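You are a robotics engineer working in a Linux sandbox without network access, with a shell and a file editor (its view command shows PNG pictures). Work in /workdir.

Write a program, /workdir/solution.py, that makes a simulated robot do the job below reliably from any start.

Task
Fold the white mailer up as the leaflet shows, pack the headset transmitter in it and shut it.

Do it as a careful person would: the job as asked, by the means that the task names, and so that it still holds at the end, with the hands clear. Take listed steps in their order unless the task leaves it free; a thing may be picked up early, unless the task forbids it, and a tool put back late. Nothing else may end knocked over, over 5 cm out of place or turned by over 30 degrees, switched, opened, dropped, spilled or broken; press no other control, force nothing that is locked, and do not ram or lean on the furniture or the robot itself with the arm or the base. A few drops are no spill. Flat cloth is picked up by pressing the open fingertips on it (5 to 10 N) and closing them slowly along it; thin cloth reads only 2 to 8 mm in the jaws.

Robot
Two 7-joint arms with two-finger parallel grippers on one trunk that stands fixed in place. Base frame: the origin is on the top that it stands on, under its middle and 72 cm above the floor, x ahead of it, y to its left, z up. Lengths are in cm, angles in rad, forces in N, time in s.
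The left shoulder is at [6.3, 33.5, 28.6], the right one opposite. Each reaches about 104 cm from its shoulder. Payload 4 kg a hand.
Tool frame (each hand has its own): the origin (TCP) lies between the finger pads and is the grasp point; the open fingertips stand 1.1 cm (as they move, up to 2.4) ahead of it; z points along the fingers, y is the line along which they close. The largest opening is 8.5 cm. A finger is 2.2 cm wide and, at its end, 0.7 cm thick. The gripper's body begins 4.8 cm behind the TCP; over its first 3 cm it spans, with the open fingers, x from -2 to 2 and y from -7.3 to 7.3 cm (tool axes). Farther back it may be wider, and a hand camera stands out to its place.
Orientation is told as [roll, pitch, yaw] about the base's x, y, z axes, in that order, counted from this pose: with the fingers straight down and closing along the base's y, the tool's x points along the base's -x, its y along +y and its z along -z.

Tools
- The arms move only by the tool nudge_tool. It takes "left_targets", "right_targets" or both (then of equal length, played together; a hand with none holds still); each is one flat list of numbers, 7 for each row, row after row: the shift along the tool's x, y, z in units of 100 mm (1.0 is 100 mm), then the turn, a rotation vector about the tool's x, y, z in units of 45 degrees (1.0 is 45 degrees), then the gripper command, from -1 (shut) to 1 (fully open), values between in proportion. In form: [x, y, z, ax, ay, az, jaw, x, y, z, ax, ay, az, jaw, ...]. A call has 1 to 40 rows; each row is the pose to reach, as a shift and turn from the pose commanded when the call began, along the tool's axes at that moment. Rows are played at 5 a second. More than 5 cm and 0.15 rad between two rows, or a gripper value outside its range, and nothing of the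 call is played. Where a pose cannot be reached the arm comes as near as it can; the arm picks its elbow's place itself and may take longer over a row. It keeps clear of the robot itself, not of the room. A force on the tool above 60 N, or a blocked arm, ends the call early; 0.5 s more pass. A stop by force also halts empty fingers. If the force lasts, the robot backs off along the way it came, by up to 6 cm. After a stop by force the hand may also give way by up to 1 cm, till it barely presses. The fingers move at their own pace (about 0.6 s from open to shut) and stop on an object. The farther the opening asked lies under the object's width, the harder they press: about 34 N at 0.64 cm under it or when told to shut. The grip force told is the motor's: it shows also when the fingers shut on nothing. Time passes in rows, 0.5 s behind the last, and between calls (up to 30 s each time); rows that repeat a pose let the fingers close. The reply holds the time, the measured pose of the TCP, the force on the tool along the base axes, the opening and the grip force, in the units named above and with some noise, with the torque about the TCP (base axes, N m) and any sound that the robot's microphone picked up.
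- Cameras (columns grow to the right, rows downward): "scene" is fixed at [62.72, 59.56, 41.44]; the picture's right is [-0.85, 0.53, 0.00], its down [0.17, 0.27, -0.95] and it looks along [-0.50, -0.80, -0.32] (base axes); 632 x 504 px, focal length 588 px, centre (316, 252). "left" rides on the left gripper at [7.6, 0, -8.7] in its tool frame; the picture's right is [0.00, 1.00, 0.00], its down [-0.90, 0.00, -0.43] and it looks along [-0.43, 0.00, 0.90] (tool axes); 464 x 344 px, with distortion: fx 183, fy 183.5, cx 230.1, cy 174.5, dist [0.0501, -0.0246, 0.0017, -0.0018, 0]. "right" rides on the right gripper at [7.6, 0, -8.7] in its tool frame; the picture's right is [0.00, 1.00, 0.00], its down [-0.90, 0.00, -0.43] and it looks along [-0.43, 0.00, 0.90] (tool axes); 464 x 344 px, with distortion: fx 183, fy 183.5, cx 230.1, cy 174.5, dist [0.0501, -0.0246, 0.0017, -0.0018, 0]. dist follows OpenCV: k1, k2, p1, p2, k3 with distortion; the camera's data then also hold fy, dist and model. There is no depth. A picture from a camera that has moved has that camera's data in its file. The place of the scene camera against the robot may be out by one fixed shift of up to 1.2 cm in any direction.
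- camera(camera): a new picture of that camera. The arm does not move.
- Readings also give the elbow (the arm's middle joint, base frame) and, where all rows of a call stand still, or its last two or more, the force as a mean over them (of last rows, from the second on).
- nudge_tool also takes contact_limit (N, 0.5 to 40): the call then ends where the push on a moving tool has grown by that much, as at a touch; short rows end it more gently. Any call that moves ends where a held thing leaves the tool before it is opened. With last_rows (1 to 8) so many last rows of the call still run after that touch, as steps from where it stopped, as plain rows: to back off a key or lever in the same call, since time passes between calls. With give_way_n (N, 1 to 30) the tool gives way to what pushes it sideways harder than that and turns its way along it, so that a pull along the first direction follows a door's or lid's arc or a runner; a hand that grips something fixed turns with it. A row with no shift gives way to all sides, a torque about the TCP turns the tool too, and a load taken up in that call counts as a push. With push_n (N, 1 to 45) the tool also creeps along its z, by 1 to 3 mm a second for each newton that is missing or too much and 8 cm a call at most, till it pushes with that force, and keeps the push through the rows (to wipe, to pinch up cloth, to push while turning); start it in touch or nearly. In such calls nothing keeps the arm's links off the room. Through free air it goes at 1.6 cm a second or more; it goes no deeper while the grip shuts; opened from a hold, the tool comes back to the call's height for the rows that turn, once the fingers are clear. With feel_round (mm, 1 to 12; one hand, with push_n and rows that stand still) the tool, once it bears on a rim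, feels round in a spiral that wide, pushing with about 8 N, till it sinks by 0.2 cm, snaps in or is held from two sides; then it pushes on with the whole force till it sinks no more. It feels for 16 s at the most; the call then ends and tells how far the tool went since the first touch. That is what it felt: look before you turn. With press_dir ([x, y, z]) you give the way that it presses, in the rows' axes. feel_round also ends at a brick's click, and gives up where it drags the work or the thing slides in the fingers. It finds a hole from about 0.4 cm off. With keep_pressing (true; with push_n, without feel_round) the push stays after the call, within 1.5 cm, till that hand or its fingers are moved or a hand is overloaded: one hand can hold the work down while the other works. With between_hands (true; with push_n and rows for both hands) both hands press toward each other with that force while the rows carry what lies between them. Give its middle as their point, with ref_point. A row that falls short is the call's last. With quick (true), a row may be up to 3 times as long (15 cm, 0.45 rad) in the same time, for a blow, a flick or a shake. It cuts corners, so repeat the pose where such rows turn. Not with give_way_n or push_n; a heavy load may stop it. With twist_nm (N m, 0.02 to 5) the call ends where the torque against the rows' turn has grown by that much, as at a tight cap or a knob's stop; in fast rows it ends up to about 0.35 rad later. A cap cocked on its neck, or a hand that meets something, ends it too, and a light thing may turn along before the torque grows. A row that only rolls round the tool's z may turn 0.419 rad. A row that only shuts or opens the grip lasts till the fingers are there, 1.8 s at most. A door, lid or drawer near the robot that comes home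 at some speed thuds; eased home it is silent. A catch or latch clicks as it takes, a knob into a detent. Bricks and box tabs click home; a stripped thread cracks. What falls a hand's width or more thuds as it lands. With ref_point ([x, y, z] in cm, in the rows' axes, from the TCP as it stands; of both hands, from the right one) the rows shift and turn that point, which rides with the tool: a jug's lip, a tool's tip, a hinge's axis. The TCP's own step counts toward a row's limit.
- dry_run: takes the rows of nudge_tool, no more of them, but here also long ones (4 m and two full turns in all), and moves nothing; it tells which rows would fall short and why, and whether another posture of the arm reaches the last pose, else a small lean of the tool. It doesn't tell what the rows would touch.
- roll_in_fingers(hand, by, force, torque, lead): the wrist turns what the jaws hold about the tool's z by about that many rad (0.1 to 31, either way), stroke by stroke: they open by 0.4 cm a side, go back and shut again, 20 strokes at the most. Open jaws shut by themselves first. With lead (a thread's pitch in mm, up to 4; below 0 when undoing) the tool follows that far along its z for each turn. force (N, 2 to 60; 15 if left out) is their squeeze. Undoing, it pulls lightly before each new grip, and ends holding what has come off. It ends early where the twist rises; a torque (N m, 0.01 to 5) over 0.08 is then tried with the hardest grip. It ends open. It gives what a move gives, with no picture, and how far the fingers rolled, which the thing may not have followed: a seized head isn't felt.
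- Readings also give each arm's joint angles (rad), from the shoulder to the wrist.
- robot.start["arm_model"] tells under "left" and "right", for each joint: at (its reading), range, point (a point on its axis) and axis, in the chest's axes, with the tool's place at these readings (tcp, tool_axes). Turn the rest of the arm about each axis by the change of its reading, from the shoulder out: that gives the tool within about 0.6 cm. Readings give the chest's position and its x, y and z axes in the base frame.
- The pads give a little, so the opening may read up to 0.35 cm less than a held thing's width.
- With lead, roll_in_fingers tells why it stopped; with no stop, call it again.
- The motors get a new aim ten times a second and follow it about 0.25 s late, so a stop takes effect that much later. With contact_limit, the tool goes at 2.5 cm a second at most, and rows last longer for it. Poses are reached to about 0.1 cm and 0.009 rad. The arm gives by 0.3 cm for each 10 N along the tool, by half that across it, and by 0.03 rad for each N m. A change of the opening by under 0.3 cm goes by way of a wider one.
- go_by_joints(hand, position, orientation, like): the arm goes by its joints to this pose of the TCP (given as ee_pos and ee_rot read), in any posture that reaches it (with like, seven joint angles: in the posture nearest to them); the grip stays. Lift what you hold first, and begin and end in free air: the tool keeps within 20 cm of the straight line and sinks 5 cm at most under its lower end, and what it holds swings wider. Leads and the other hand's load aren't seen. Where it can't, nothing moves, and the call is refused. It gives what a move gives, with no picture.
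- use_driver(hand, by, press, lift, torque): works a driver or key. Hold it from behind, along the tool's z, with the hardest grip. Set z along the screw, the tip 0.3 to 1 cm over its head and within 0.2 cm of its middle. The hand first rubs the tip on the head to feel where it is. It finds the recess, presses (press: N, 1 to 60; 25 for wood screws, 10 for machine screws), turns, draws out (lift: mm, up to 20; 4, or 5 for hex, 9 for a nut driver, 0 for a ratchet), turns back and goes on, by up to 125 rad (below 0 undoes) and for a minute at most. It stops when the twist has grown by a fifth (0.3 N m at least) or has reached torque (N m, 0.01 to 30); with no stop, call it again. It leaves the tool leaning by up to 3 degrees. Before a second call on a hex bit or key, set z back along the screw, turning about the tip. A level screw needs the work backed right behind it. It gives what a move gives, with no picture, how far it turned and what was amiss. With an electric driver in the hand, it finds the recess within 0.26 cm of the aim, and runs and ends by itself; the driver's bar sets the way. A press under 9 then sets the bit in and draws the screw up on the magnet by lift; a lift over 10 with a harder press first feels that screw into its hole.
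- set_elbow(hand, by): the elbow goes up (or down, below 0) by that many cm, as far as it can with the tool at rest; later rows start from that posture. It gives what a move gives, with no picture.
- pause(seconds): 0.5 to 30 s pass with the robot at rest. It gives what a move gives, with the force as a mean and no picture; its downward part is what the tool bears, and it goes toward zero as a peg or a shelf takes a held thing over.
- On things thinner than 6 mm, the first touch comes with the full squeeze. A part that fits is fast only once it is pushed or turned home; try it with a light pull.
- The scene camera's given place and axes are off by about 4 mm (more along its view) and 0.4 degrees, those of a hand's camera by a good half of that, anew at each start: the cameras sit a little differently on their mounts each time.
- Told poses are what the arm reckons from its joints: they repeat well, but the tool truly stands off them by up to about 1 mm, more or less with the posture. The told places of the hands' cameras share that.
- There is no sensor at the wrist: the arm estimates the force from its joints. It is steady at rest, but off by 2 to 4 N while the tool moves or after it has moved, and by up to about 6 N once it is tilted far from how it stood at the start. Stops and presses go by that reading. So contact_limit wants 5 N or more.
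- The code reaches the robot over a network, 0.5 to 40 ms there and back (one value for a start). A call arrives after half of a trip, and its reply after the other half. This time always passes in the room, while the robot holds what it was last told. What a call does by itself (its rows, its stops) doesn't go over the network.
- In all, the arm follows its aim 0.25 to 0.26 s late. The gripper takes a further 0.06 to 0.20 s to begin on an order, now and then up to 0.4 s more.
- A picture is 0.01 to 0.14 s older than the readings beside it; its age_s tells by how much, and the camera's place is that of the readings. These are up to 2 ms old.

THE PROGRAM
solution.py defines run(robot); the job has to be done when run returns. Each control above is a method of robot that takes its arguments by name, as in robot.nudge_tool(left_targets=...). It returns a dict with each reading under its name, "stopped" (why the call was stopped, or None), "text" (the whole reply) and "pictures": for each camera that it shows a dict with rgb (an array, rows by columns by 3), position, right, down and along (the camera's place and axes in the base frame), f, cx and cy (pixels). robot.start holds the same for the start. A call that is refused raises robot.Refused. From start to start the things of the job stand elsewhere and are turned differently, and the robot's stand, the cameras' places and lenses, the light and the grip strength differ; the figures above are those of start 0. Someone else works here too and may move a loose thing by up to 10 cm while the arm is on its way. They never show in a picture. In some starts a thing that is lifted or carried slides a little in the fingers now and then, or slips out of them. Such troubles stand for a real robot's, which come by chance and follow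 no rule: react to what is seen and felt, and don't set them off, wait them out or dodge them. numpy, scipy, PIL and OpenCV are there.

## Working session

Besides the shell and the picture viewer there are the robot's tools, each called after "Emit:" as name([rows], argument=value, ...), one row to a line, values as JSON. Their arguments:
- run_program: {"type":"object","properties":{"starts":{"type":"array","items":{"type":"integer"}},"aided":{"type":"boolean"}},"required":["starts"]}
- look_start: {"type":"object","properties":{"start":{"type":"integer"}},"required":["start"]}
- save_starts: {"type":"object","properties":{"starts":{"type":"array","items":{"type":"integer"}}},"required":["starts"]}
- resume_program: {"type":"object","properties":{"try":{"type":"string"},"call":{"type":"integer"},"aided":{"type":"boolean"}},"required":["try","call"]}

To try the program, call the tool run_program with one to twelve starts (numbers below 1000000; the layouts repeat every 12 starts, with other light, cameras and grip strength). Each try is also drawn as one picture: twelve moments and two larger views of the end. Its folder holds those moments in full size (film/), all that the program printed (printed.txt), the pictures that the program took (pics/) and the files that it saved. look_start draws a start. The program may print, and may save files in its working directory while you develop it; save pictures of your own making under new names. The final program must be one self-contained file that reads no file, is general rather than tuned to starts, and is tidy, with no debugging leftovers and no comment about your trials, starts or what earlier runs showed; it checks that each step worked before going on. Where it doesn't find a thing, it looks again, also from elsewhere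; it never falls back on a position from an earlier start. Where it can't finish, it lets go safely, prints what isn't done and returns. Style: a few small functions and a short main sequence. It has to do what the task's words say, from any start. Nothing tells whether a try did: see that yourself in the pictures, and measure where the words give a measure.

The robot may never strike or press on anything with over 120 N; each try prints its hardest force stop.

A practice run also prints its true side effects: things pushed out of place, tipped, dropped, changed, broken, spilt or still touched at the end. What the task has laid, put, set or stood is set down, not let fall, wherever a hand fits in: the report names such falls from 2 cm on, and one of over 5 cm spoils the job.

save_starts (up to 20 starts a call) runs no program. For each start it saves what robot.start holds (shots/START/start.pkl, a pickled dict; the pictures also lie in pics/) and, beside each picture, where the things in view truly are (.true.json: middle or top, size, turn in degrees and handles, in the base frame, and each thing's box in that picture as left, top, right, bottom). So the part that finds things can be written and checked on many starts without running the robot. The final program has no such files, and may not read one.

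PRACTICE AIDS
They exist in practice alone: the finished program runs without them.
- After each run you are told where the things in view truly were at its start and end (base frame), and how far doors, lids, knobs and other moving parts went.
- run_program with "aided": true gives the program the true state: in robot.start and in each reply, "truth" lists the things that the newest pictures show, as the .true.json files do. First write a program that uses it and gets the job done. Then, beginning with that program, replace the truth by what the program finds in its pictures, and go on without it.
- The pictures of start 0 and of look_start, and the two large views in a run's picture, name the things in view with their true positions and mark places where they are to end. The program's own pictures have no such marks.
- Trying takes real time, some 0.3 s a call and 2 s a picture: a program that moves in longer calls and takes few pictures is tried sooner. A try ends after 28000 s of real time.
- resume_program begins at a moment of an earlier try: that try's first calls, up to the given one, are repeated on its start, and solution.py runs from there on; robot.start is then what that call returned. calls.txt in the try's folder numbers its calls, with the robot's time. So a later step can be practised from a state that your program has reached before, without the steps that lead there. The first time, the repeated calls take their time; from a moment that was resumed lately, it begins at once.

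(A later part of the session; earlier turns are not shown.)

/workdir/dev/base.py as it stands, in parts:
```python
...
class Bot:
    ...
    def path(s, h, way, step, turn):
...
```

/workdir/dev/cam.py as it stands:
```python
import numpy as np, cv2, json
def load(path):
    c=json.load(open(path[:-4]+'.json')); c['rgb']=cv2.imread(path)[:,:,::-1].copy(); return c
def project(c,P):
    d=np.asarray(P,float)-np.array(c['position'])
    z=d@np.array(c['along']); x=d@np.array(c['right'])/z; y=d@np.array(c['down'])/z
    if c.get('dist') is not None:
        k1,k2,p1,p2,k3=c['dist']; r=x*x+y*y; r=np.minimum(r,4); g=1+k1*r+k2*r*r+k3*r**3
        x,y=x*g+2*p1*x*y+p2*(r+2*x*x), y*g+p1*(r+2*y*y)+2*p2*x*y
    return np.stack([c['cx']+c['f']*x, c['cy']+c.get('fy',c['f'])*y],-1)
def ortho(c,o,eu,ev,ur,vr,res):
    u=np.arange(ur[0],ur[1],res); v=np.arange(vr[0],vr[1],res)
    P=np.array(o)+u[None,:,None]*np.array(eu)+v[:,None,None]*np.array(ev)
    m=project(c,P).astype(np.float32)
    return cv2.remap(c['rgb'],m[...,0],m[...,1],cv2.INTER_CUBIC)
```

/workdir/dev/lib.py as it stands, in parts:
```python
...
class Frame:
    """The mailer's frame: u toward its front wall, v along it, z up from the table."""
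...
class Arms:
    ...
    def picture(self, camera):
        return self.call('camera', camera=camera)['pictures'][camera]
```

View /tmp/a.png

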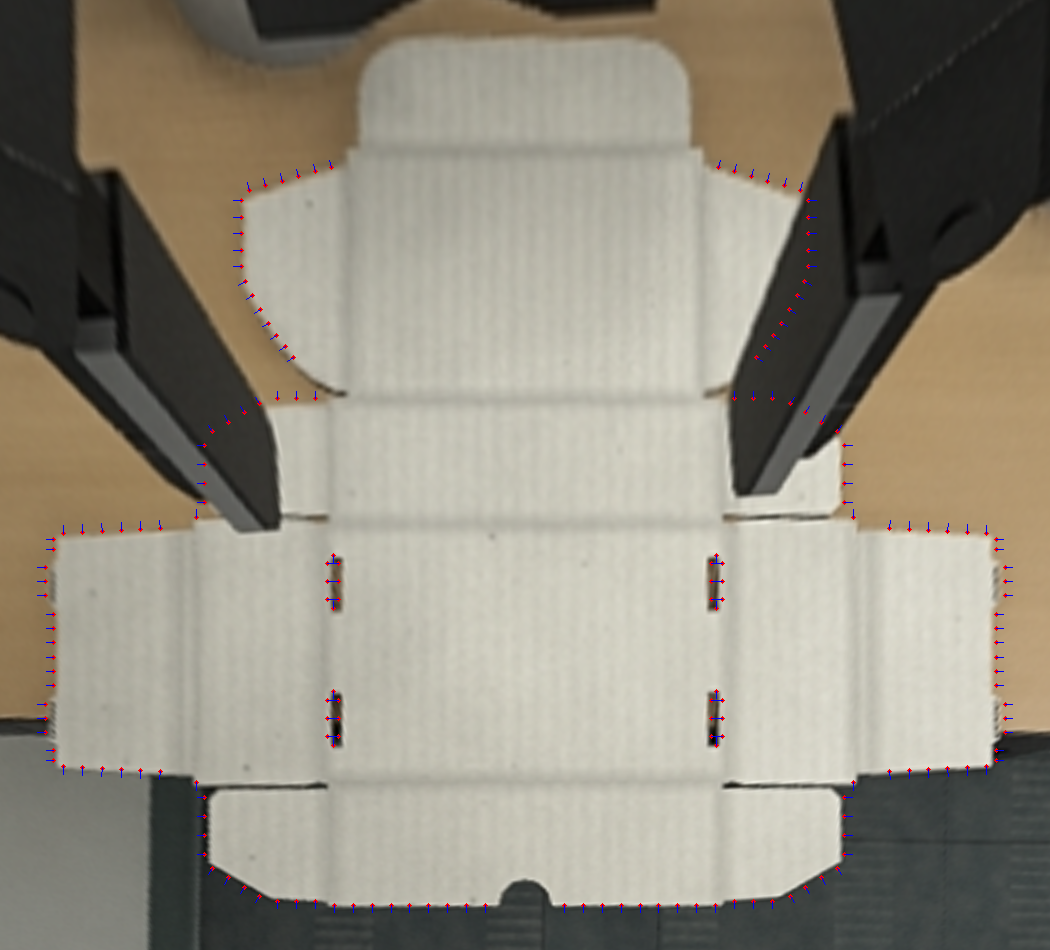

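```bash
cd /workdir; cat > dev/vis.py <<'E'


def outline(z, *lines, flips=((1, 1), (1, -1))):
    """Points along polylines at height z, each with the direction that leads off the thing (to the line's right)."""
    rows = []
    for line, flip in itertools.product(lines, flips):
        for p, q in zip(np.array(line[:-1], float), np.array(line[1:], float)):
            n, way = int(np.linalg.norm(q - p) / .8) + 1, (q - p) / np.linalg.norm(q - p)
            rows += [(*(p + (q - p) * (k + .5) / n) * flip, z, way[1] * flip[0], -way[0] * flip[1], 0) for k in range(n)]
    return np.array(rows)


CARD = .3
FOUR = ((1, 1), (1, -1), (-1, 1), (-1, -1))
FLAPS = outline(CARD, [(5.3, 8.6), (5.3, 13.4)], [(4.9, 14.2), (4.65, 18.85), (3.8, 18.85)], [(1.7, 18.85), (0, 18.85)],
                [(3.8, 7.9), (3.8, 7.45), (1.65, 7.45), (1.65, 7.9), (3.8, 7.9)], flips=FOUR)
BLANK = np.r_[FLAPS, outline(CARD, [(10.05, 8), (10.05, 10.3), (8.55, 12.8), (5.5, 12.8)], flips=FOUR),
              outline(CARD, [(10.2, 1.2), (10.2, 8)], [(-11.5, 9.1), (-12.8, 10.1), (-15, 11.35), (-18.3, 11.35)])]
BOX = np.r_[outline(5.2, [(5.3, 8.42), (-5.3, 8.42)], [(5.1, 1.2), (5.1, 7.4)], [(5.4, 7.4), (5.4, 1.2)]),
            outline(.1, [(5.4, 0), (5.4, 8.4)])]
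TRANSMITTER = outline(2.4, [(4.25, 0), (4.25, 2.4), (0, 2.4)], flips=FOUR)
TABLE_FRONT = outline(0, [(0, 0), (0, 30)], flips=((1, 1),))
TABLE_END = outline(0, [(-14, 0), (0, 0)], flips=((1, 1),))


def sample(picture, shade, points):
    """Values of a map of the picture at these places of the room; NaN where they are out of view."""
    axes = np.array([picture[name] for name in ('right', 'down', 'along')])
    x, y, depth = np.moveaxis((points - picture['position']) @ axes.T, -1, 0).astype(np.float32)
    x, y = x / np.maximum(depth, 1), y / np.maximum(depth, 1)
    k1, k2, p1, p2, k3 = picture.get('dist', (0,) * 5)
    r = np.minimum(x * x + y * y, 3)
    bulge = 1 + r * (k1 + r * (k2 + r * k3))
    column = picture['cx'] + picture['f'] * (x * bulge + 2 * p1 * x * y + p2 * (r + 2 * x * x))
    row = picture['cy'] + picture.get('fy', picture['f']) * (y * bulge + 2 * p2 * x * y + p1 * (r + 2 * y * y))
    return cv2.remap(shade.astype(np.float32), column.astype(np.float32), row.astype(np.float32), cv2.INTER_LINEAR, borderValue=np.nan)


def white(picture):
    blue = picture['rgb'][..., 2].astype(float)
    return blue / np.percentile(blue, 92)


def black(picture):
    red = picture['rgb'][..., 0].astype(float)
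    return -np.minimum(red / np.percentile(red, 85), .6)


def wood(picture):
    rgb = cv2.GaussianBlur(picture['rgb'].astype(float), (0, 0), .8)
    return 2 * (rgb[..., 0] - rgb[..., 2]) / np.percentile(rgb[..., 0], 85)


def contrast(picture, shade, shape, poses, width):
    """For each (x, y, yaw), how well the shade drops across the shape's edge, from 0 to 1."""
    x, y, yaw = np.transpose(poses)[..., None]
    cos, sin = np.cos(np.radians(yaw)), np.sin(np.radians(yaw))
    def side(by):
        u, v, z = (shape[:, :3] + by * shape[:, 3:]).T
        return sample(picture, shade, np.stack([x + cos * u - sin * v, y + sin * u + cos * v, z + 0 * x], -1))
    return np.nan_to_num(np.clip((side(-width) - side(width)) / .35, -1, 1)).mean(1)


def match(picture, shade, shape, guess, spans):
    """Frame within the spans (cm, cm, degrees) of the guess at which the shape fits best, and how well it fits."""
    best, spans = np.array([guess.x, guess.y, guess.yaw], float), np.array(spans, float)
    per_cm = np.array([1, 1, 60 / np.abs(shape[:, :2]).max()])
    for step, width in ((1, .9), (.4, .45), (.15, .2), (.04, .13)):
        if step < spans.max() / 2 or step < .3:
            counts = np.ceil(spans / step / per_cm)
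            poses = best + step * per_cm * np.array(list(itertools.product(*(np.arange(-n, n + 1) for n in counts))))
            parts = np.array_split(poses, len(poses) // 4000 + 1)
            best = poses[np.argmax(np.concatenate([contrast(picture, shade, shape, part, width) for part in parts]))]
            spans = np.minimum(spans, 1.6 * step * per_cm)
    return Frame(*best), contrast(picture, shade, shape, [best], .25)[0]
E
cat > /tmp/v.py <<'E'
import sys,time,pickle; sys.path.insert(0,'dev')
exec(open('dev/lib.py').read())
exec(open('dev/vis.py').read())
from cam import *
np.set_printoptions(precision=2,suppress=True)
def show(n,r,t=None):
    f,s=r; print('  %s %.2f %.2f %.1f s=%.2f'%(n,f.x,f.y,f.yaw,s), '' if t is None else 'err %.2f %.2f %.1f'%(f.x-t[0],f.y-t[1],(f.yaw-t[2]+90)%180-90),end=' |')
for k in range(12):
    st=pickle.load(open(f'shots/{k}/start.pkl','rb')); T={}
    for cam in ('scene','left','right'):
        for t in json.load(open(f'shots/{k}/pics/000_{cam}.true.json'))['things']:
            if 'yaw' in t and 'centre' in t: T[t['name']]=(*t['centre'][:2],t['yaw'])
    m=T['white mailer']; m=(m[0],m[1],m[2]-90)
    c=st['pictures']['right']; t0=time.time(); print(k,end='')
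    show('corner',match(c,wood(c),np.r_[TABLE_FRONT,TABLE_END],Frame(32,-46,0),(10,10,3)))
    show('T',match(c,black(c),TRANSMITTER,Frame(14,-28,0),(20,14,90)),T['headset transmitter'])
    c=st['pictures']['scene']
    show('B',match(c,white(c),BLANK,Frame(18,0,0),(12,16,40)),m)
    print(round(time.time()-t0,1))
for f,t,sh in (('016_start0/pics/006_right',(21.22,-1.46,8.04),BLANK),('016_start0/pics/012_right',(25.9,5.16,6.28),BLANK),('016_start0/pics/018_right',(29.96,11.5,4.64),BLANK),('016_start0/pics/024_right',(28.94,10.4,.65),BLANK),
   ('021_start0/pics/057_right',(29.2,10.5,1),FLAPS),('021_start0/pics/076_right',(29.1,10.6,2),FLAPS),('021_start0/pics/081_right',(29.1,10.6,2),FLAPS),('021_start0/pics/110_right',(29.1,10.6,2),FLAPS),
   ('025_start0/pics/361_right',(22.7,5,0),BOX),('025_start0/pics/375_right',(22.7,5,0),BOX),('025_start0/pics/412_left',(22.7,5.1,0),BOX)):
    c=load('runs/'+f+'.png'); t0=time.time()
    show(f,match(c,white(c),sh,Frame(t[0]+3,t[1]-4,0),(12,12,30)),t); show('near',match(c,white(c),sh,Frame(t[0]+.3,t[1]-.4,t[2]+1),(.8,.8,3)),t); print(round(time.time()-t0,1))
E
python3 /tmp/v.py
```

```text
0  corner 31.77 -47.40 -0.1 s=0.77  |  T 34.73 -40.19 89.9 s=0.39 err 11.53 -4.29 -43.1 |  B 22.81 -1.53 7.6 s=0.87 err 1.61 -0.03 -0.4 |0.4
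1  corner 31.89 -47.48 -0.1 s=0.99  |  T 17.48 -33.76 37.6 s=0.36 err -0.02 -0.26 -0.4 |  B 16.96 -0.32 6.6 s=0.91 err -0.04 -1.12 0.6 |0.4
2  corner 31.80 -47.76 0.0 s=0.98  |  T 17.70 -33.85 -88.2 s=0.56 err 0.10 -0.05 0.8 |  B 13.86 -3.75 -22.1 s=0.75 err -0.64 -0.15 0.9 |0.4
3  corner 31.51 -47.51 -0.2 s=1.00  |  T 20.25 -36.80 -53.8 s=0.43 err -0.45 -0.20 0.2 |  B 17.33 -6.11 10.5 s=0.81 err 1.13 -0.71 0.5 |0.4
4  corner 31.59 -48.00 -0.2 s=0.87  |  T 21.34 -31.73 0.7 s=0.31 err 0.04 -0.63 3.7 |  B 20.64 -4.37 24.2 s=0.85 err 1.14 2.03 0.2 |0.4
5  corner 31.70 -48.07 0.2 s=0.94  |  T 16.79 -34.14 -1.1 s=0.35 err 0.09 -2.04 -1.1 |  B 18.64 -7.71 5.4 s=0.64 err 1.24 1.79 0.4 |0.4
6  corner 31.67 -42.77 -0.1 s=0.99  |  T 17.45 -25.54 36.7 s=0.62 err -0.35 -0.44 0.7 |  B 14.33 -0.29 -5.7 s=0.92 err 1.13 -0.49 -0.7 |0.4
7  corner 26.67 -42.81 -0.1 s=0.91  |  T 30.17 -33.22 0.6 s=0.36 err 30.57 -10.32 -36.4 |  B 17.28 -7.75 -6.6 s=0.56 err 0.88 0.25 0.4 |0.4
8  corner 31.49 -43.11 -0.0 s=0.93  |  T 34.00 -26.07 90.4 s=0.43 err 17.10 2.43 -13.6 |  B 18.74 5.33 -14.5 s=0.36 err -0.16 -0.67 -0.5 |0.4
9  corner 31.33 -48.11 -0.4 s=0.90  |  T 17.04 -35.87 68.8 s=0.52 err -0.66 -0.47 -0.2 |  B 21.53 -11.29 10.0 s=0.84 err 0.53 -0.89 0.0 |0.4
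10  corner 31.84 -48.04 0.4 s=0.99  |  T 26.06 -27.83 91.3 s=0.46 err -0.14 -0.73 0.3 |  B 15.96 0.28 -6.0 s=0.84 err -0.14 0.58 -0.0 |0.4
11  corner 31.43 -47.64 -0.0 s=0.97  |  T 16.11 -29.88 -0.1 s=0.36 err -0.19 -0.08 1.9 |  B 19.11 -3.61 27.0 s=0.87 err 1.01 0.59 0.0 |0.5
  016_start0/pics/006_right 21.30 -1.46 8.0 s=0.87 err 0.08 0.00 -0.1 |  near 21.27 -1.46 7.9 s=0.87 err 0.05 0.00 -0.1 |0.3
  016_start0/pics/012_right 25.94 5.09 6.2 s=0.79 err 0.04 -0.07 -0.1 |  near 25.94 5.09 6.1 s=0.79 err 0.04 -0.07 -0.1 |0.3
  016_start0/pics/018_right 30.00 11.43 4.5 s=0.79 err 0.04 -0.07 -0.2 |  near 30.00 11.43 4.5 s=0.79 err 0.04 -0.07 -0.1 |0.3
  016_start0/pics/024_right 28.98 10.36 0.7 s=0.78 err 0.04 -0.04 0.1 |  near 28.99 10.36 0.7 s=0.77 err 0.05 -0.04 0.1 |0.3
  021_start0/pics/057_right 34.97 -4.56 12.8 s=0.11 err 5.77 -15.06 11.8 |  near 28.59 10.25 0.7 s=0.15 err -0.61 -0.25 -0.3 |0.1
  021_start0/pics/076_right 28.74 10.81 1.6 s=0.80 err -0.36 0.21 -0.4 |  near 28.76 10.80 1.6 s=0.79 err -0.34 0.20 -0.4 |0.1
  021_start0/pics/081_right 28.74 10.81 1.6 s=0.66 err -0.36 0.21 -0.4 |  near 28.76 10.84 1.6 s=0.66 err -0.34 0.24 -0.4 |0.1
  021_start0/pics/110_right 29.19 10.35 2.2 s=0.41 err 0.09 -0.25 0.2 |  near 29.19 10.35 2.2 s=0.41 err 0.09 -0.25 0.2 |0.1
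  025_start0/pics/361_right 26.44 -5.33 1.1 s=0.28 err 3.74 -10.33 1.1 |  near 22.57 4.75 -0.3 s=0.38 err -0.13 -0.25 -0.3 |0.1
  025_start0/pics/375_right 26.29 -10.19 -0.4 s=0.27 err 3.59 -15.19 -0.4 |  near 22.74 5.10 -0.4 s=0.24 err 0.04 0.10 -0.4 |0.1
  025_start0/pics/412_left 26.42 15.39 -0.2 s=0.32 err 3.72 10.29 -0.2 |  near 22.78 5.13 -0.1 s=0.63 err 0.08 0.03 -0.1 |0.1
```

```bash
cd /workdir; grep -h -E "^   !" runs/*/log.txt | sed 's/[0-9]\+/N/g' | cut -c1-260 | sort | uniq -c | sort -rn | head -30; grep -h -m3 "out of reach" runs/*/log.txt runs/*/printed.txt | cut -c1-500 | head -5; python3 -c "
import pickle
m=pickle.load(open('runs/025_start0/mark_held.pkl','rb')); print(m[2]['text'][:1500])"
```

```text
      5    ! stop stopped in row N (right hand): the force on the tool passed its limit at N N (the readings are from after the stop); the commanded pose is now the me
      4    ! stop stopped in row N (right hand): the held thing left the tool; the commanded pose is now the measured one
      4    ! stop stopped in row N (right hand): the arm was blocked; the commanded pose is now the measured one
      4    ! heard: click, click
      3    ! stop stopped (right hand): the arm was blocked (forearm on something outside); the commanded pose is now the measured one
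      2    ! stop stopped in row N (left hand): the held thing left the tool; the commanded pose is now the measured one
      1    ! stop stopped in row N (right hand): the arm was blocked (upper arm on something outside); the commanded pose is now the measured one
      1    ! stop stopped in row N (right hand): the arm was blocked (forearm on something outside); the commanded pose is now the measured one
      1    ! right hand out of reach, approached as far as the arm can: row N (row N: joint N at its end (N is at the shoulder); short by N.N cm and N.N rad)
   ! right hand out of reach, approached as far as the arm can: row 8 (row 8: joint 4 at its end (1 is at the shoulder); short by 1.7 cm and 0.0 rad)
left hand out of reach, approached as far as the arm can: row 15 (row 15: the arm would meet the other arm; short by 0.9 cm and 0.0 rad)
taken
```

```bash
cd /workdir; grep -B2 -A4 "out of reach" runs/*/log.txt | cut -c1-260 | head -30; grep -l "out of reach" runs/*/*.txt; python3 -c "
import pickle
s=pickle.load(open('shots/0/start.pkl','rb')); print(s['text'][:1200])"; cat dev/mk.sh dev/last.sh; nproc
```

```text
runs/011_start0/log.txt- | 
runs/011_start0/log.txt-released | 
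runs/011_start0/log.txt:   ! right hand out of reach, approached as far as the arm can: row 8 (row 8: joint 4 at its end (1 is at the shoulder); short by 1.7 cm and 0.0 rad)
runs/011_start0/log.txt- | 
runs/011_start0/log.txt-down r err [ 1.11 -1.11  5.17] 0.004 F [-0.6 -2.2  0.7] gap 0.0 p [ 12.34 -16.92   7.49] q [ 0.07  0.64 -1.08  2.53  0.68  0.53 -0.11]
runs/011_start0/log.txt-touch r err [ 1.07 -1.18  5.19] 0.004 F [-0.3 -0.8 -0.5] gap 0.0
runs/011_start0/log.txt- | 
runs/005_start0/printed.txt
runs/011_start0/log.txt
time: 0.0
left_ee_pos: [58.71, -3.05, 26.59]
left_ee_rot: [0.0, 0.0, 0.0]
left_contact_force: [0.0, 0.0, 0.0]
left_wrist_torque: [0.0, 0.0, 0.0]
left_finger_gap: 8.52
left_gripper_force: 0.0
left_joint angles: [0.574, 0.887, -0.087, 0.614, 0.068, 1.644, 2.519]
left_elbow: [33.68, 15.81, 55.19]
right_ee_pos: [46.46, -42.07, 24.81]
right_ee_rot: [0.002, 0.0, 0.0]
right_contact_force: [0.0, 0.0, 0.0]
right_wrist_torque: [0.0, 0.0, 0.0]
right_finger_gap: 8.52
right_gripper_force: 0.0
right_joint angles: [0.508, 0.442, 1.061, 1.71, -0.408, 1.234, -2.492]
right_elbow: [22.5, -24.79, 66.39]
chest position: [0.01, 0.03, 28.56]
chest axes: [[1.0, -0.0002, 0.0], [0.0002, 1.0, 0.0], [0.0, 0.0, 1.0]]
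#!/bin/bash
cd /workdir; f=""; for x in "$@"; do f="$f dev/$x.py"; done
cat dev/lib.py $f dev/dbg.py > solution.py && python3 -c "import ast;ast.parse(open('solution.py').read())"
#!/bin/bash
ls -d /workdir/runs/*/ | sort | tail -1
2
```

```bash
cd /workdir; cat > dev/main.py <<'E'
"""Fold the white mailer as its leaflet shows, pack the headset transmitter in it and shut it.

The flat blank is slid to the table's edge, where a finger can get under its flaps. One hand holds the
card while the other folds; each crease is bent far past square, since it springs back.
Places on the mailer are (u, v, z): u toward its front wall, v along it, z up from the table, in cm.
Angles are in degrees. A pose is (position of the TCP, tool axes, opening).
"""
import itertools
import re

import cv2
import numpy as np
from scipy.spatial.transform import Rotation as Rot

DOWN = np.diag([-1., 1., -1.])
HAND = {1: 'left', -1: 'right'}
SHOULDER = {'left': np.array([6.3, 33.5, 28.6]), 'right': np.array([6.3, -33.5, 28.6])}
WRIST = 31.
# Balls (x, y, z, radius) that cover the finger links, the cameras and the wrist, in the tool's frame.
BALLS = np.array([[0, 5.5, -6.5, 2], [0, -5.5, -6.5, 2], [7.6, 0, -8.7, 3], [-3.5, 0, -10, 2.5],
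                  [-4, 0, -19, 4.6], [0, 0, -WRIST, 6]])

CARD = .3
RIM = 5.38
LID_HINGE = np.array([-5.25, 5.2])


class Trouble(Exception):
    """A step did not go as it should."""


def expect(ok, trouble):
    if not ok:
        raise Trouble(trouble)


# ---------------------------------------------------------------- geometry

def turn(axis, degrees):
    return Rot.from_euler(axis, degrees, degrees=True).as_matrix()


def polar(degrees):
    return np.array([np.cos(np.radians(degrees)), np.sin(np.radians(degrees))])


class Frame:
    """Place and heading of a thing on the table; calling it turns (u, v, z) into base coordinates."""

    def __init__(self, x, y, yaw):
        self.x, self.y, self.yaw = x, y, yaw

    def __call__(self, *p):
        return np.array([self.x, self.y, 0.]) + turn('z', self.yaw) @ np.array(p, float)

    def away(self, other):
        return np.hypot(self.x - other.x, self.y - other.y)

    def tool(self, camera, forward=0., left=0.):
        """Axes of a hand with its camera toward that bearing and its wrist leaning toward +u and +v."""
        return turn('z', self.yaw) @ turn('y', forward) @ turn('x', -left) @ turn('z', camera + 180) @ DOWN


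def finger_reach(gap):
    """How far the fingertips stand ahead of the TCP at this opening."""
    return np.sqrt(5.75 ** 2 - (gap / 2 - .57) ** 2) - 3.32


def tip_pose(p, R, gap=0., x=0., y=0.):
    """Pose that puts the point (x, y) of the fingertips' plane at p."""
    return p - R @ np.array([x, y, finger_reach(gap)]), R, gap


def resting(p, R, gap=0.):
    """Pose that puts the lowest edge or corner of the fingertips at p."""
    x, y = -np.sign(R[2, :2].round(3))
    return tip_pose(p, R, gap, 1.1 * x, (.7 + gap / 2) * y)


def behind(angle, r):
    """Point of a flap's outer face, r from its crease, as (outward, up)."""
    return r * polar(angle) + CARD / 2 * polar(angle - 90) + [0, CARD / 2]


def on_tuck(lid, tuck, r):
    """Point of the tuck flap, r from its crease, as (u, z)."""
    return LID_HINGE + 10 * polar(90 - lid) + r * polar(90 - lid - tuck)


def posture(h, p, R):
    """Joint angles near those with which the arm reaches this pose with its elbow up."""
    x, y, _ = p - WRIST * R[:, 2] - SHOULDER[h]
    azimuth = np.arctan2(y, x)
    return [azimuth, .4, 0., 2., 0., .9, (np.arctan2(R[1, 0], R[0, 0]) - azimuth + np.pi) % (2 * np.pi) - np.pi]


# ---------------------------------------------------------------- the robot

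class Bench:
    """The robot, with what it has found out about the table and the mailer."""

    def __init__(self, robot):
        self.robot, self.now, self.clicks = robot, dict(robot.start), 0
        self.aim = {h: (*self.pose(h), min(self.gap(h), 8.5)) for h in SHOULDER}
        self.camera_shift = np.zeros(3)
        self.box = self.edge = self.wall = None

    def call(self, name, **args):
        reply = getattr(self.robot, name)(**args)
        self.now.update(reply)
        self.clicks += 'click' in reply['text']
        return reply

    def pose(self, h):
        return np.array(self.now[h + '_ee_pos']), Rot.from_euler('xyz', self.now[h + '_ee_rot']).as_matrix() @ DOWN

    def gap(self, h):
        return self.now[h + '_finger_gap']

    def lag(self, h):
        """How far the hand is held back from its aim; the arm gives 1 cm for about 25 N."""
        return np.linalg.norm(self.pose(h)[0] - self.aim[h][0])

    def path(self, h, poses, step):
        (p, R, _), path = self.aim[h], []
        for q, Q, gap in poses:
            spin = Rot.from_matrix(R.T @ Q).as_rotvec()
            n = max(1, int(np.ceil(max(np.linalg.norm(q - p) / step, np.linalg.norm(spin) / .14) - 1e-6)))
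            path += [(p + (q - p) * k, R @ Rot.from_rotvec(spin * k).as_matrix(), gap) for k in np.arange(1, n + 1) / n]
            p, R = q, Q
        return path

    def move(self, h, *poses, step=3., still=0, carrying=False):
        """Go through the poses, step cm a row, and stay for some rows."""
        path = self.path(h, poses + poses[-1:] * still, step)
        while path:
            part, path, (p, R, _) = path[:40], path[40:], self.aim[h]
            rows = [[*R.T @ (q - p) / 10, *Rot.from_matrix(R.T @ Q).as_rotvec() * 4 / np.pi, gap / 4.25 - 1] for q, Q, gap in part]
            reply = self.call('nudge_tool', **{h + '_targets': np.ravel(rows).tolist()})
            why, self.aim[h] = reply['stopped'] or '', part[-1]
            if why or 'out of reach' in reply['text']:
                short, self.aim[h] = self.lag(h), (*self.pose(h), part[-1][2])
                if 'left the tool' in why and not carrying:
                    path = self.path(h, part[int(re.search(r'row (\d+)', why).group(1)) - 1:] + path, step)
                else:
                    expect(not why and short < 1, why or f'the {h} hand cannot reach')

    def shift(self, h, by, gap=None, **how):
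        p, R, now = self.aim[h]
        self.move(h, (p + by, R, now if gap is None else gap), **how)

    def travel(self, h, pose):
        """Go to a pose through free air, by the joints if the hand has to turn far."""
        p, R, _ = pose
        like = posture(h, p, R)
        if abs(like[6] - posture(h, *self.aim[h][:2])[6]) > 1.9 or abs(self.now[h + '_joint angles'][6] - like[6]) > 2.4:
            reply = self.call('go_by_joints', hand=h, position=p.tolist(), like=like,
                              orientation=Rot.from_matrix(R @ DOWN).as_euler('xyz').tolist())
            self.aim[h] = (*(self.pose(h) if reply['stopped'] else (p, R)), self.aim[h][2])
            expect(not reply['stopped'], reply['stopped'])
        self.move(h, pose, still=1)

    def picture(self, camera='right'):
        picture = dict(self.call('camera', camera=camera)['pictures'][camera])
        if camera == 'right':
            picture['position'] = picture['position'] + self.pose('right')[1] @ self.camera_shift
        return picture


def press(a, h, spot, R, gap, depth):
    """Hold the card down with the fingertips."""
    a.move(h, resting(spot + [0, 0, 8], R, gap), resting(spot + [0, 0, 1], R, gap))
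    a.move(h, resting(spot - [0, 0, depth], R, gap), step=.5)
    expect(.3 < a.lag(h) < depth + .5, 'the fingers did not come to bear on the card')


def pinch(a, h, *way, thick):
    """Go along the way with open fingers and shut them at its end, on card of about this thickness."""
    a.move(h, *way, still=1)
    a.move(h, (way[-1][0] + way[-1][1][:, 2] * (finger_reach(way[-1][2]) - finger_reach(0)), way[-1][1], 0.), still=4)
    expect(abs(a.gap(h) - thick) < .18, 'the fingers did not close on the card')


def let_go(a, h, by=6.):
    """Open the fingers a little and draw them back."""
    p, R, _ = a.aim[h]
    gap = min(max(a.gap(h) + 1., 3.5), 8.5)
    a.move(h, (p, R, gap), still=2)
    a.move(h, (p - by * R[:, 2], R, gap))


def park_left(a):
    a.travel('left', tip_pose(np.array([38., 31., 18.]), Frame(0, 0, 0).tool(0, 20), a.aim['left'][2]))


# ---------------------------------------------------------------- seeing

def outline(z, *lines, foot=None, flips=((1, 1), (1, -1))):
    """Points (u, v, z, foot) along an edge, each with the direction that leads off the thing, to the lines' right."""
    rows = []
    for line, flip in itertools.product(lines, flips):
        for p, q in zip(np.array(line[:-1]), np.array(line[1:])):
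            n, way = int(np.linalg.norm(q - p) / .8) + 1, (q - p) / np.linalg.norm(q - p)
            rows += [(*(p + (q - p) * k) * flip, z, z if foot is None else foot, way[1] * flip[0], -way[0] * flip[1])
                     for k in (np.arange(n) + .5) / n]
    return np.array(rows)


FOUR = ((1, 1), (1, -1), (-1, 1), (-1, -1))
FLAPS = outline(CARD, [(5.3, 8.6), (5.3, 13.4)], [(4.9, 14.2), (4.65, 18.85), (3.8, 18.85)], [(1.7, 18.85), (0, 18.85)],
                [(3.8, 7.9), (3.8, 7.45), (1.65, 7.45), (1.65, 7.9), (3.8, 7.9)], flips=FOUR)
WINGS = outline(CARD, [(-11.5, 9.1), (-12.8, 10.1), (-15, 11.35), (-17.3, 11.35)])
BLANK = np.r_[FLAPS, WINGS, outline(CARD, [(10.2, 1.2), (10.2, 8)]),
              outline(CARD, [(10.05, 8), (10.05, 10.3), (8.55, 12.8), (5.5, 12.8)], flips=FOUR)]
FRONT = outline(5.15, [(5.4, 1.2), (5.4, 8.2)], foot=.1)
BOX = np.r_[FRONT, outline(5.25, [(5.3, 8.42), (-2.5, 8.42)], foot=.1),
            outline(5.15, [(5.1, 1.2), (5.1, 7.2)], [(5.4, 7.2), (5.4, 1.2)])]
HALF_BOX = np.r_[FLAPS[FLAPS[:, 1] > 0], BOX[BOX[:, 1] < 0]]
TRANSMITTER = outline(2.4, [(4.25, 0), (4.25, 2.4), (0, 2.4)], foot=.1, flips=FOUR)
TABLE_FRONT = outline(0, [(0, 0), (0, 30)], flips=FOUR[:1])
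TABLE_CORNER = np.r_[TABLE_FRONT, outline(0, [(-14, 0), (0, 0)], flips=FOUR[:1])]


def white(picture):
    blue = picture['rgb'][..., 2].astype(np.float32)
    return blue / np.percentile(blue, 92)


def wood(picture):
    rgb = cv2.GaussianBlur(picture['rgb'].astype(np.float32), (0, 0), .8)
    return 2 * (rgb[..., 0] - rgb[..., 2]) / np.percentile(rgb[..., 0], 85)


def black(picture):
    """Darkness, with light print wiped off and a hand's own fingers left out."""
    red = cv2.morphologyEx(picture['rgb'][..., 0].astype(np.float32), cv2.MORPH_OPEN, np.ones((7, 7)))
    shade = -np.minimum(red / np.percentile(red, 85), .65)
    if picture.get('dist') is not None:
        shade[int(picture['cy']) + 22:] = np.nan
    return shade


def sample(picture, shade, points):
    """Values of a map of the picture at these places of the room; NaN where they are out of view."""
    axes = np.array([picture[name] for name in ('right', 'down', 'along')])
    x, y, depth = np.moveaxis((points - picture['position']) @ axes.T, -1, 0)
    x, y = x / np.maximum(depth, 1), y / np.maximum(depth, 1)
    k1, k2, p1, p2, k3 = np.zeros(5) if picture.get('dist') is None else picture['dist']
    r = np.minimum(x * x + y * y, 3)
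    bulge = 1 + r * (k1 + r * (k2 + r * k3))
    column = picture['cx'] + picture['f'] * (x * bulge + 2 * p1 * x * y + p2 * (r + 2 * x * x))
    row = picture['cy'] + picture.get('fy', picture['f']) * (y * bulge + 2 * p2 * x * y + p1 * (r + 2 * y * y))
    return cv2.remap(np.float32(shade), np.float32(column), np.float32(row), cv2.INTER_LINEAR, borderValue=np.nan)


def fit(picture, shade, shape, places, width=.25):
    """For each place (x, y, yaw), how clearly the shade drops across the shape's edge: 1 at best."""
    x, y, yaw = np.transpose(places)[..., None]
    u, v, top, foot, du, dv = shape.T
    spin = np.exp(1j * np.radians(yaw))
    at, off = x + 1j * y + spin * (u + 1j * v), spin * (du + 1j * dv)
    z = np.where(((complex(*picture['position'][:2]) - at) / off).real > 0, foot, top)
    inside, outside = (sample(picture, shade, np.stack([p.real, p.imag, z], -1)) for p in (at - width * off, at + width * off))
    return np.nan_to_num(np.clip((inside - outside) / .35, -1, 1)).mean(1)


def match(picture, tone, shape, guess, spans):
    """Frame within the spans (cm, cm, degrees) of the guess at which the shape fits best, and how well it fits."""
    shade, best, spans = tone(picture), np.array([guess.x, guess.y, guess.yaw]), np.array(spans, float)
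    unit = np.array([1, 1, 60 / np.abs(shape[:, :2]).max()])
    for step, width in ((1, .9), (.4, .45), (.15, .2), (.04, .13)):
        if step < max(spans[0] / 2, .2):
            counts = np.ceil(spans / step / unit)
            places = best + step * unit * np.array(list(itertools.product(*(np.arange(-n, n + 1) for n in counts))))
            parts = np.array_split(places, len(places) // 4000 + 1)
            best = places[np.argmax(np.concatenate([fit(picture, shade, shape, part, width) for part in parts]))]
            spans = np.minimum(spans, 1.6 * step * unit)
    return Frame(*best), fit(picture, shade, shape, [best])[0]


def shows(picture, tone, shape, at):
    return fit(picture, tone(picture), shape, [(at.x, at.y, at.yaw)], .35)[0]


def find_mailer(a, shape, camera=0):
    """Look down on the mailer, again from higher up if it is not found and from above it if it has moved."""
    height = 17
    for _ in range(4):
        a.travel('right', tip_pose(a.box(polar(camera)[0], 0, height), a.box.tool(camera), 8.5))
        box, quality = match(a.picture(), white, shape, a.box, (13, 16, 45))
        if quality < .4:
            height += 6
            continue
        moved, a.box, height = box.away(a.box), box, 17
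        if moved < 4:
            return box
    raise Trouble('the mailer was not found')


def survey(a):
    """Find the table's front edge, and its right end, behind which a wall may stand."""
    base = Frame(0, 0, 0)
    corner, quality = match(a.picture(), wood, TABLE_CORNER, Frame(30, -45, 0), (12, 12, 3))
    park_left(a)
    if quality < .6:
        a.travel('right', tip_pose(np.array([32., -26., 22.]), base.tool(0), 8.5))
        corner, quality = match(a.picture(), wood, TABLE_CORNER, Frame(30, -45, 0), (15, 20, 3))
    expect(quality > .5, "the table's corner was not found")
    a.edge, a.wall, a.box = corner.x, corner.y, Frame(corner.x - 12, 0, 0)


def true_up_camera(a):
    """Look at the blank from two opposite sides: half of the difference is the error of the camera's mount."""
    views = []
    for camera in (0, 180):
        find_mailer(a, BLANK, camera)
        views.append(match(a.picture(), white, FLAPS, a.box, (.5, .5, 1))[0](0, 0, 0))
    error = (views[1] - views[0]) / 2
    expect(np.linalg.norm(error) < .8, 'the blank was moved')
    a.camera_shift = a.camera_shift - a.pose('right')[1].T @ error
    a.box = Frame(*(views[1] - error)[:2], a.box.yaw)


# ---------------------------------------------------------------- folding the walls

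def slide_to_edge(a, shape, camera, slack=1.25, yaw=0.):
    """Slide the card till its flaps overhang the table; it follows the pressed fingertips about half way."""
    for _ in range(12):
        box = find_mailer(a, shape, camera)
        miss, spin = np.array([a.edge - 2.5 - box.x, 10.5 - box.y, 0]), yaw - box.yaw
        if abs(miss[0]) + abs(spin) / 3 < slack and abs(miss[1]) < 2 * slack:
            return box
        way, spin = miss / max(1, np.linalg.norm(miss) / 7.5), np.clip(spin, -15, 15)
        start = np.maximum(box(0, 0, -.05) - way / 2, (15.5, -8.5, -1))
        end = box(0, 0, 0) + 2 * way + turn('z', 2 * spin) @ (start - box(0, 0, 0))
        first, last, up = box.tool(camera - spin / 2), box.tool(camera + 1.5 * spin), np.array([0, 0, 2])
        a.move('right', resting(start + 4 * up, first, 8.5), resting(start + up, first, 8.5))
        a.move('right', resting(start, first, 8.5), step=1., still=1)
        a.move('right', *(resting(start + (end - start) * k, box.tool(camera + spin * (2 * k - .5)), 8.5)
                          for k in np.linspace(.1, 1, 10)))
        a.move('right', resting(end + up, last, 8.5), resting(end + 4 * up, last, 8.5))
        a.box = Frame(box.x + way[0], box.y + way[1], box.yaw + spin / 2)
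    raise Trouble('the card would not slide to the edge')


def lay_out(a):
    slide_to_edge(a, BLANK, 0, .6, -1.)
    true_up_camera(a)


def crease_back(a):
    """Hold the back wall down and swing the base up, which leaves the back wall raised enough to get behind it."""
    box = slide_to_edge(a, FLAPS, 180)
    press(a, 'right', box(-9.2, 0, CARD), box.tool(180, -38), 8.5, .9)

    def finger(u, z):
        return tip_pose(box(u, 5, z), box.tool(0, 40), x=-1.1)

    def lift(angle):
        return finger(*10.5 * polar(angle) + behind(angle * 1.28, 3.9) - [5.25, 0])
    a.move('left', finger(14, 10), finger(12, 2), finger(11, -2), finger(9, -2))
    a.move('left', *map(lift, (-4, *range(0, 106, 7))), step=1.2)
    a.call('pause', seconds=4)
    a.move('left', *map(lift, (90, 75, 60, 45, 32)), finger(14, 10), step=2.)
    park_left(a)
    a.move('right', resting(box(-9, 0, 3), box.tool(180, -38), 8.5), resting(box(-8, -1, 9), box.tool(180, -20), 8.5))
    press(a, 'right', box(-2.5, -2, CARD), box.tool(180, -5), 8.5, .6)
    a.shift('right', (0, 0, 5))
    box = find_mailer(a, FLAPS, 180)
    expect(shows(a.picture(), white, WINGS, box) < .5, 'the back wall still lies flat')


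def overfold(a, h, poses):
    """Push a wall down till its ears bear on the side flaps, and keep it there while the crease sets."""
    a.move(h, *poses, step=1.)
    expect(a.lag(h) > .45, 'the wall was not felt')
    a.call('pause', seconds=8)


def raise_front(a):
    box = slide_to_edge(a, FLAPS, 180)
    press(a, 'right', box(-2.5, -2, CARD), box.tool(180, -5), 8.5, .9)

    def finger(u, z, lean=40):
        return tip_pose(box(u, 5.5, z), box.tool(0, lean), x=-1.1)

    def push(angle):
        return finger(*behind(angle, 3.9) + [5.25, 0], 40 - max(angle, 0) / 14)
    a.move('left', finger(14, 10), finger(13, 3), finger(11, -2), push(-32))
    overfold(a, 'left', map(push, (-15, *range(0, 131, 13), *range(135, 166, 5))))
    a.move('left', *map(push, (135, 110, 85, 60)), finger(12, 9), step=1.5)
    park_left(a)
    a.shift('right', (0, 0, 5))


def raise_back(a):
    box = slide_to_edge(a, FLAPS, 180)
    press(a, 'left', box(-1, 16.4, CARD), box.tool(0, 15, 20), 0., 1.1)

    def push(angle, r, lean):
        out, z = behind(angle, r)
        return tip_pose(box(-5.25 - out, 4.5, z), box.tool(180, -lean), x=-1.1)
    a.move('right', push(100, 27, 0), push(65, 25, 10), push(45, 23.5, 15), push(42, 18, 20))
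    a.move('right', push(52, 18, 22), push(64, 18, 26), push(74, 13, 34), push(84, 9, 40), push(88, 3.9, 40), step=1.5)
    overfold(a, 'right', (push(angle, 3.9, 58 - angle * .21) for angle in (100, 110, 120, *range(130, 166, 5))))
    a.move('right', push(135, 3.9, 28), push(110, 3.9, 35), push(80, 3.9, 40), push(72, 9, 40), step=1.5)
    a.move('right', push(68, 15, 30), push(72, 28, 10), tip_pose(box(8, -3, 27), box.tool(180)))
    a.shift('left', (0, 0, 8))
    park_left(a)


def fold_ear(a, side, end):
    """Sweep a fingertip round the ear's crease; end is 1 for the front wall's ear and -1 for the back wall's."""
    box, h = a.box, HAND[side]

    def finger(u, v, z, angle=0):
        leans = (8, 10) if end > 0 else (np.interp(angle, (60, 130), (35, 22)), np.interp(angle, (60, 130), (28, 10)))
        return tip_pose(box(u, side * v, z), box.tool(0, leans[0], side * leans[1]))

    def push(angle):
        out, inward = np.interp(angle, (50, 100), (4.2, 3.3)) * polar(angle) + 1.15 * polar(angle - 90)
        return finger(end * (5.35 - inward), 8 + out, 1.9 if end > 0 else np.interp(angle, (60, 130), (1.7, 1.2)), angle)
    if end > 0:
        a.move(h, finger(9.5, 12, 10), finger(9.5, 12, 2))
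    else:
        a.move(h, finger(0, 18, 12), finger(-3, 18, 9), finger(-9, 17, 2), finger(-9.3, 12.4, 1.7))
    a.move(h, *map(push, (*range(0, 121, 20), 135, 145, 154, 162)), step=1.2)
    expect(a.lag(h) < .6, 'an ear is stuck')
    a.call('pause', seconds=4)
    a.move(h, *map(push, (140, 110, 80, 50)), step=1.5)
    a.move(h, finger(end * 2, 13.5, 3), finger(0, 13.5, 9))


def square_wall(a, side, end):
    """Wipe a folded ear down and inward, which stands its wall up square."""
    def finger(u, z):
        return tip_pose(a.box(end * u, side * 7.85, z), a.box.tool(0, 15 - 10 * end))
    a.move(HAND[side], finger(3.3, 8), finger(3.5, 5.8))
    a.move(HAND[side], finger(3.4, 4.85), finger(2.4, 4.55), step=.4, still=1)
    a.move(HAND[side], finger(2.4, 8))


def roll_flap(a, side):
    """Lift a side flap by its overhanging edge, roll it over the ears with the inner finger and pinch it."""
    box, h = a.box, HAND[side]

    def finger(u, v, z, lean, gap=5.2):
        return tip_pose(box(u, side * v, z), box.tool(0, lean), gap, x=1.1, y=side * gap / 2)

    def lift(angle):
        v, z = behind(angle, 4.)
        return finger(5.4, 9.5 + v, z - 2.9, 45)
    a.move(h, finger(9.5, 13.4, 5, 45), finger(8, 13.4, -3.6, 45), lift(-10))
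    a.move(h, *map(lift, (0, 15, 30, 45, 60, 80)), finger(5, 10.9, 6, 42), finger(3.5, 10.4, 9.4, 30),
           finger(3.2, 8.9, 9.5, 25), finger(3, 7.45, 9, 20), finger(2.5, 5.5, 7.6, 15), step=.9)
    for v, z, lean, gap in ((4.5, 5.5, 10, 4.4), (4.45, 3.9, 8, 4.1), (5., 2.4, 6, 3.5), (5.7, 1.75, 6, 2.8),
                            (6.4, 1.8, 6, 2.1), (7.1, 1.95, 6, 1.35), (7.95, 2.1, 6, 0.), (7.95, 2.3, 6, 0.)):
        a.move(h, finger(2.2, v, z, lean, gap), step=.8, still=1)
    expect(.75 < a.gap(h) < 1.2, 'the side flap did not roll right over')


def seat_tabs(a, side):
    """Rub the inner wall down with an eased pinch till its tabs click into the slots, then press the rim flat."""
    box, h, clicks = a.box, HAND[side], a.clicks
    a.shift(h, (0, 0, -.4))
    for gap in (.85, .7, .95):
        a.shift(h, (0, 0, 0), gap=gap, still=3)
        a.shift(h, (0, 0, -1.25), step=.2)
        if a.clicks > clicks:
            break
        a.shift(h, (0, 0, 1.25), step=.4)
    a.shift(h, (0, 0, 0), gap=2.6, still=2)

    def finger(z, gap=0.):
        return resting(box(1, side * 7.75, z), box.tool(0, 6), gap)
    a.move(h, tip_pose(box(2, side * 7.95, 7), box.tool(0, 6), 2.6), finger(6.6), still=2)
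    a.move(h, finger(RIM - 1.1), step=.3, still=2)
    a.move(h, finger(9))


def grip_wall(a, box, lean):
    """Take the finished right side wall between the right hand's fingers."""
    pinch(a, 'right', *(tip_pose(box(2.2, -7.95, z), box.tool(0, lean), 4.) for z in (8, 2.6)), thick=.95)


def fold_side(a, side):
    """Fold in both ears of a side and roll its flap over them; the right side (-1) comes first."""
    box, clicks = slide_to_edge(a, FLAPS if side < 0 else HALF_BOX, 0), a.clicks
    if side < 0:
        a.move('right', tip_pose(box(2, -16, 14), box.tool(0, 25, -20)))
        press(a, 'left', box(0, 3, CARD), box.tool(0, 15, 40), 0., 1.3)
    else:
        grip_wall(a, box, 6)
    for end in (-1, 1):
        fold_ear(a, side, end)
    for end in (-1, 1) if side < 0 else ():
        square_wall(a, side, end)
    roll_flap(a, side)
    seat_tabs(a, side)
    expect(a.clicks > clicks, 'the tabs did not click home')
    a.shift('left', (2, 4, 9))
    park_left(a)
    let_go(a, 'right')


# ---------------------------------------------------------------- the lid

def place_box(a):
    """Stand the box where both hands reach its lid."""
    goal = Frame(min(a.edge - 3.5, 24), 5, 0)
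    for _ in range(4):
        box = find_mailer(a, BOX)
        if box.away(goal) < 1 and abs(box.yaw) < 4:
            return box
        grip_wall(a, box, 10)
        a.move('right', *(tip_pose(goal(2.2, -7.95, z), goal.tool(0, 10)) for z in (2.7, 2.6)), step=1.5)
        let_go(a, 'right')
        a.box = goal
    raise Trouble('the box could not be moved into place')


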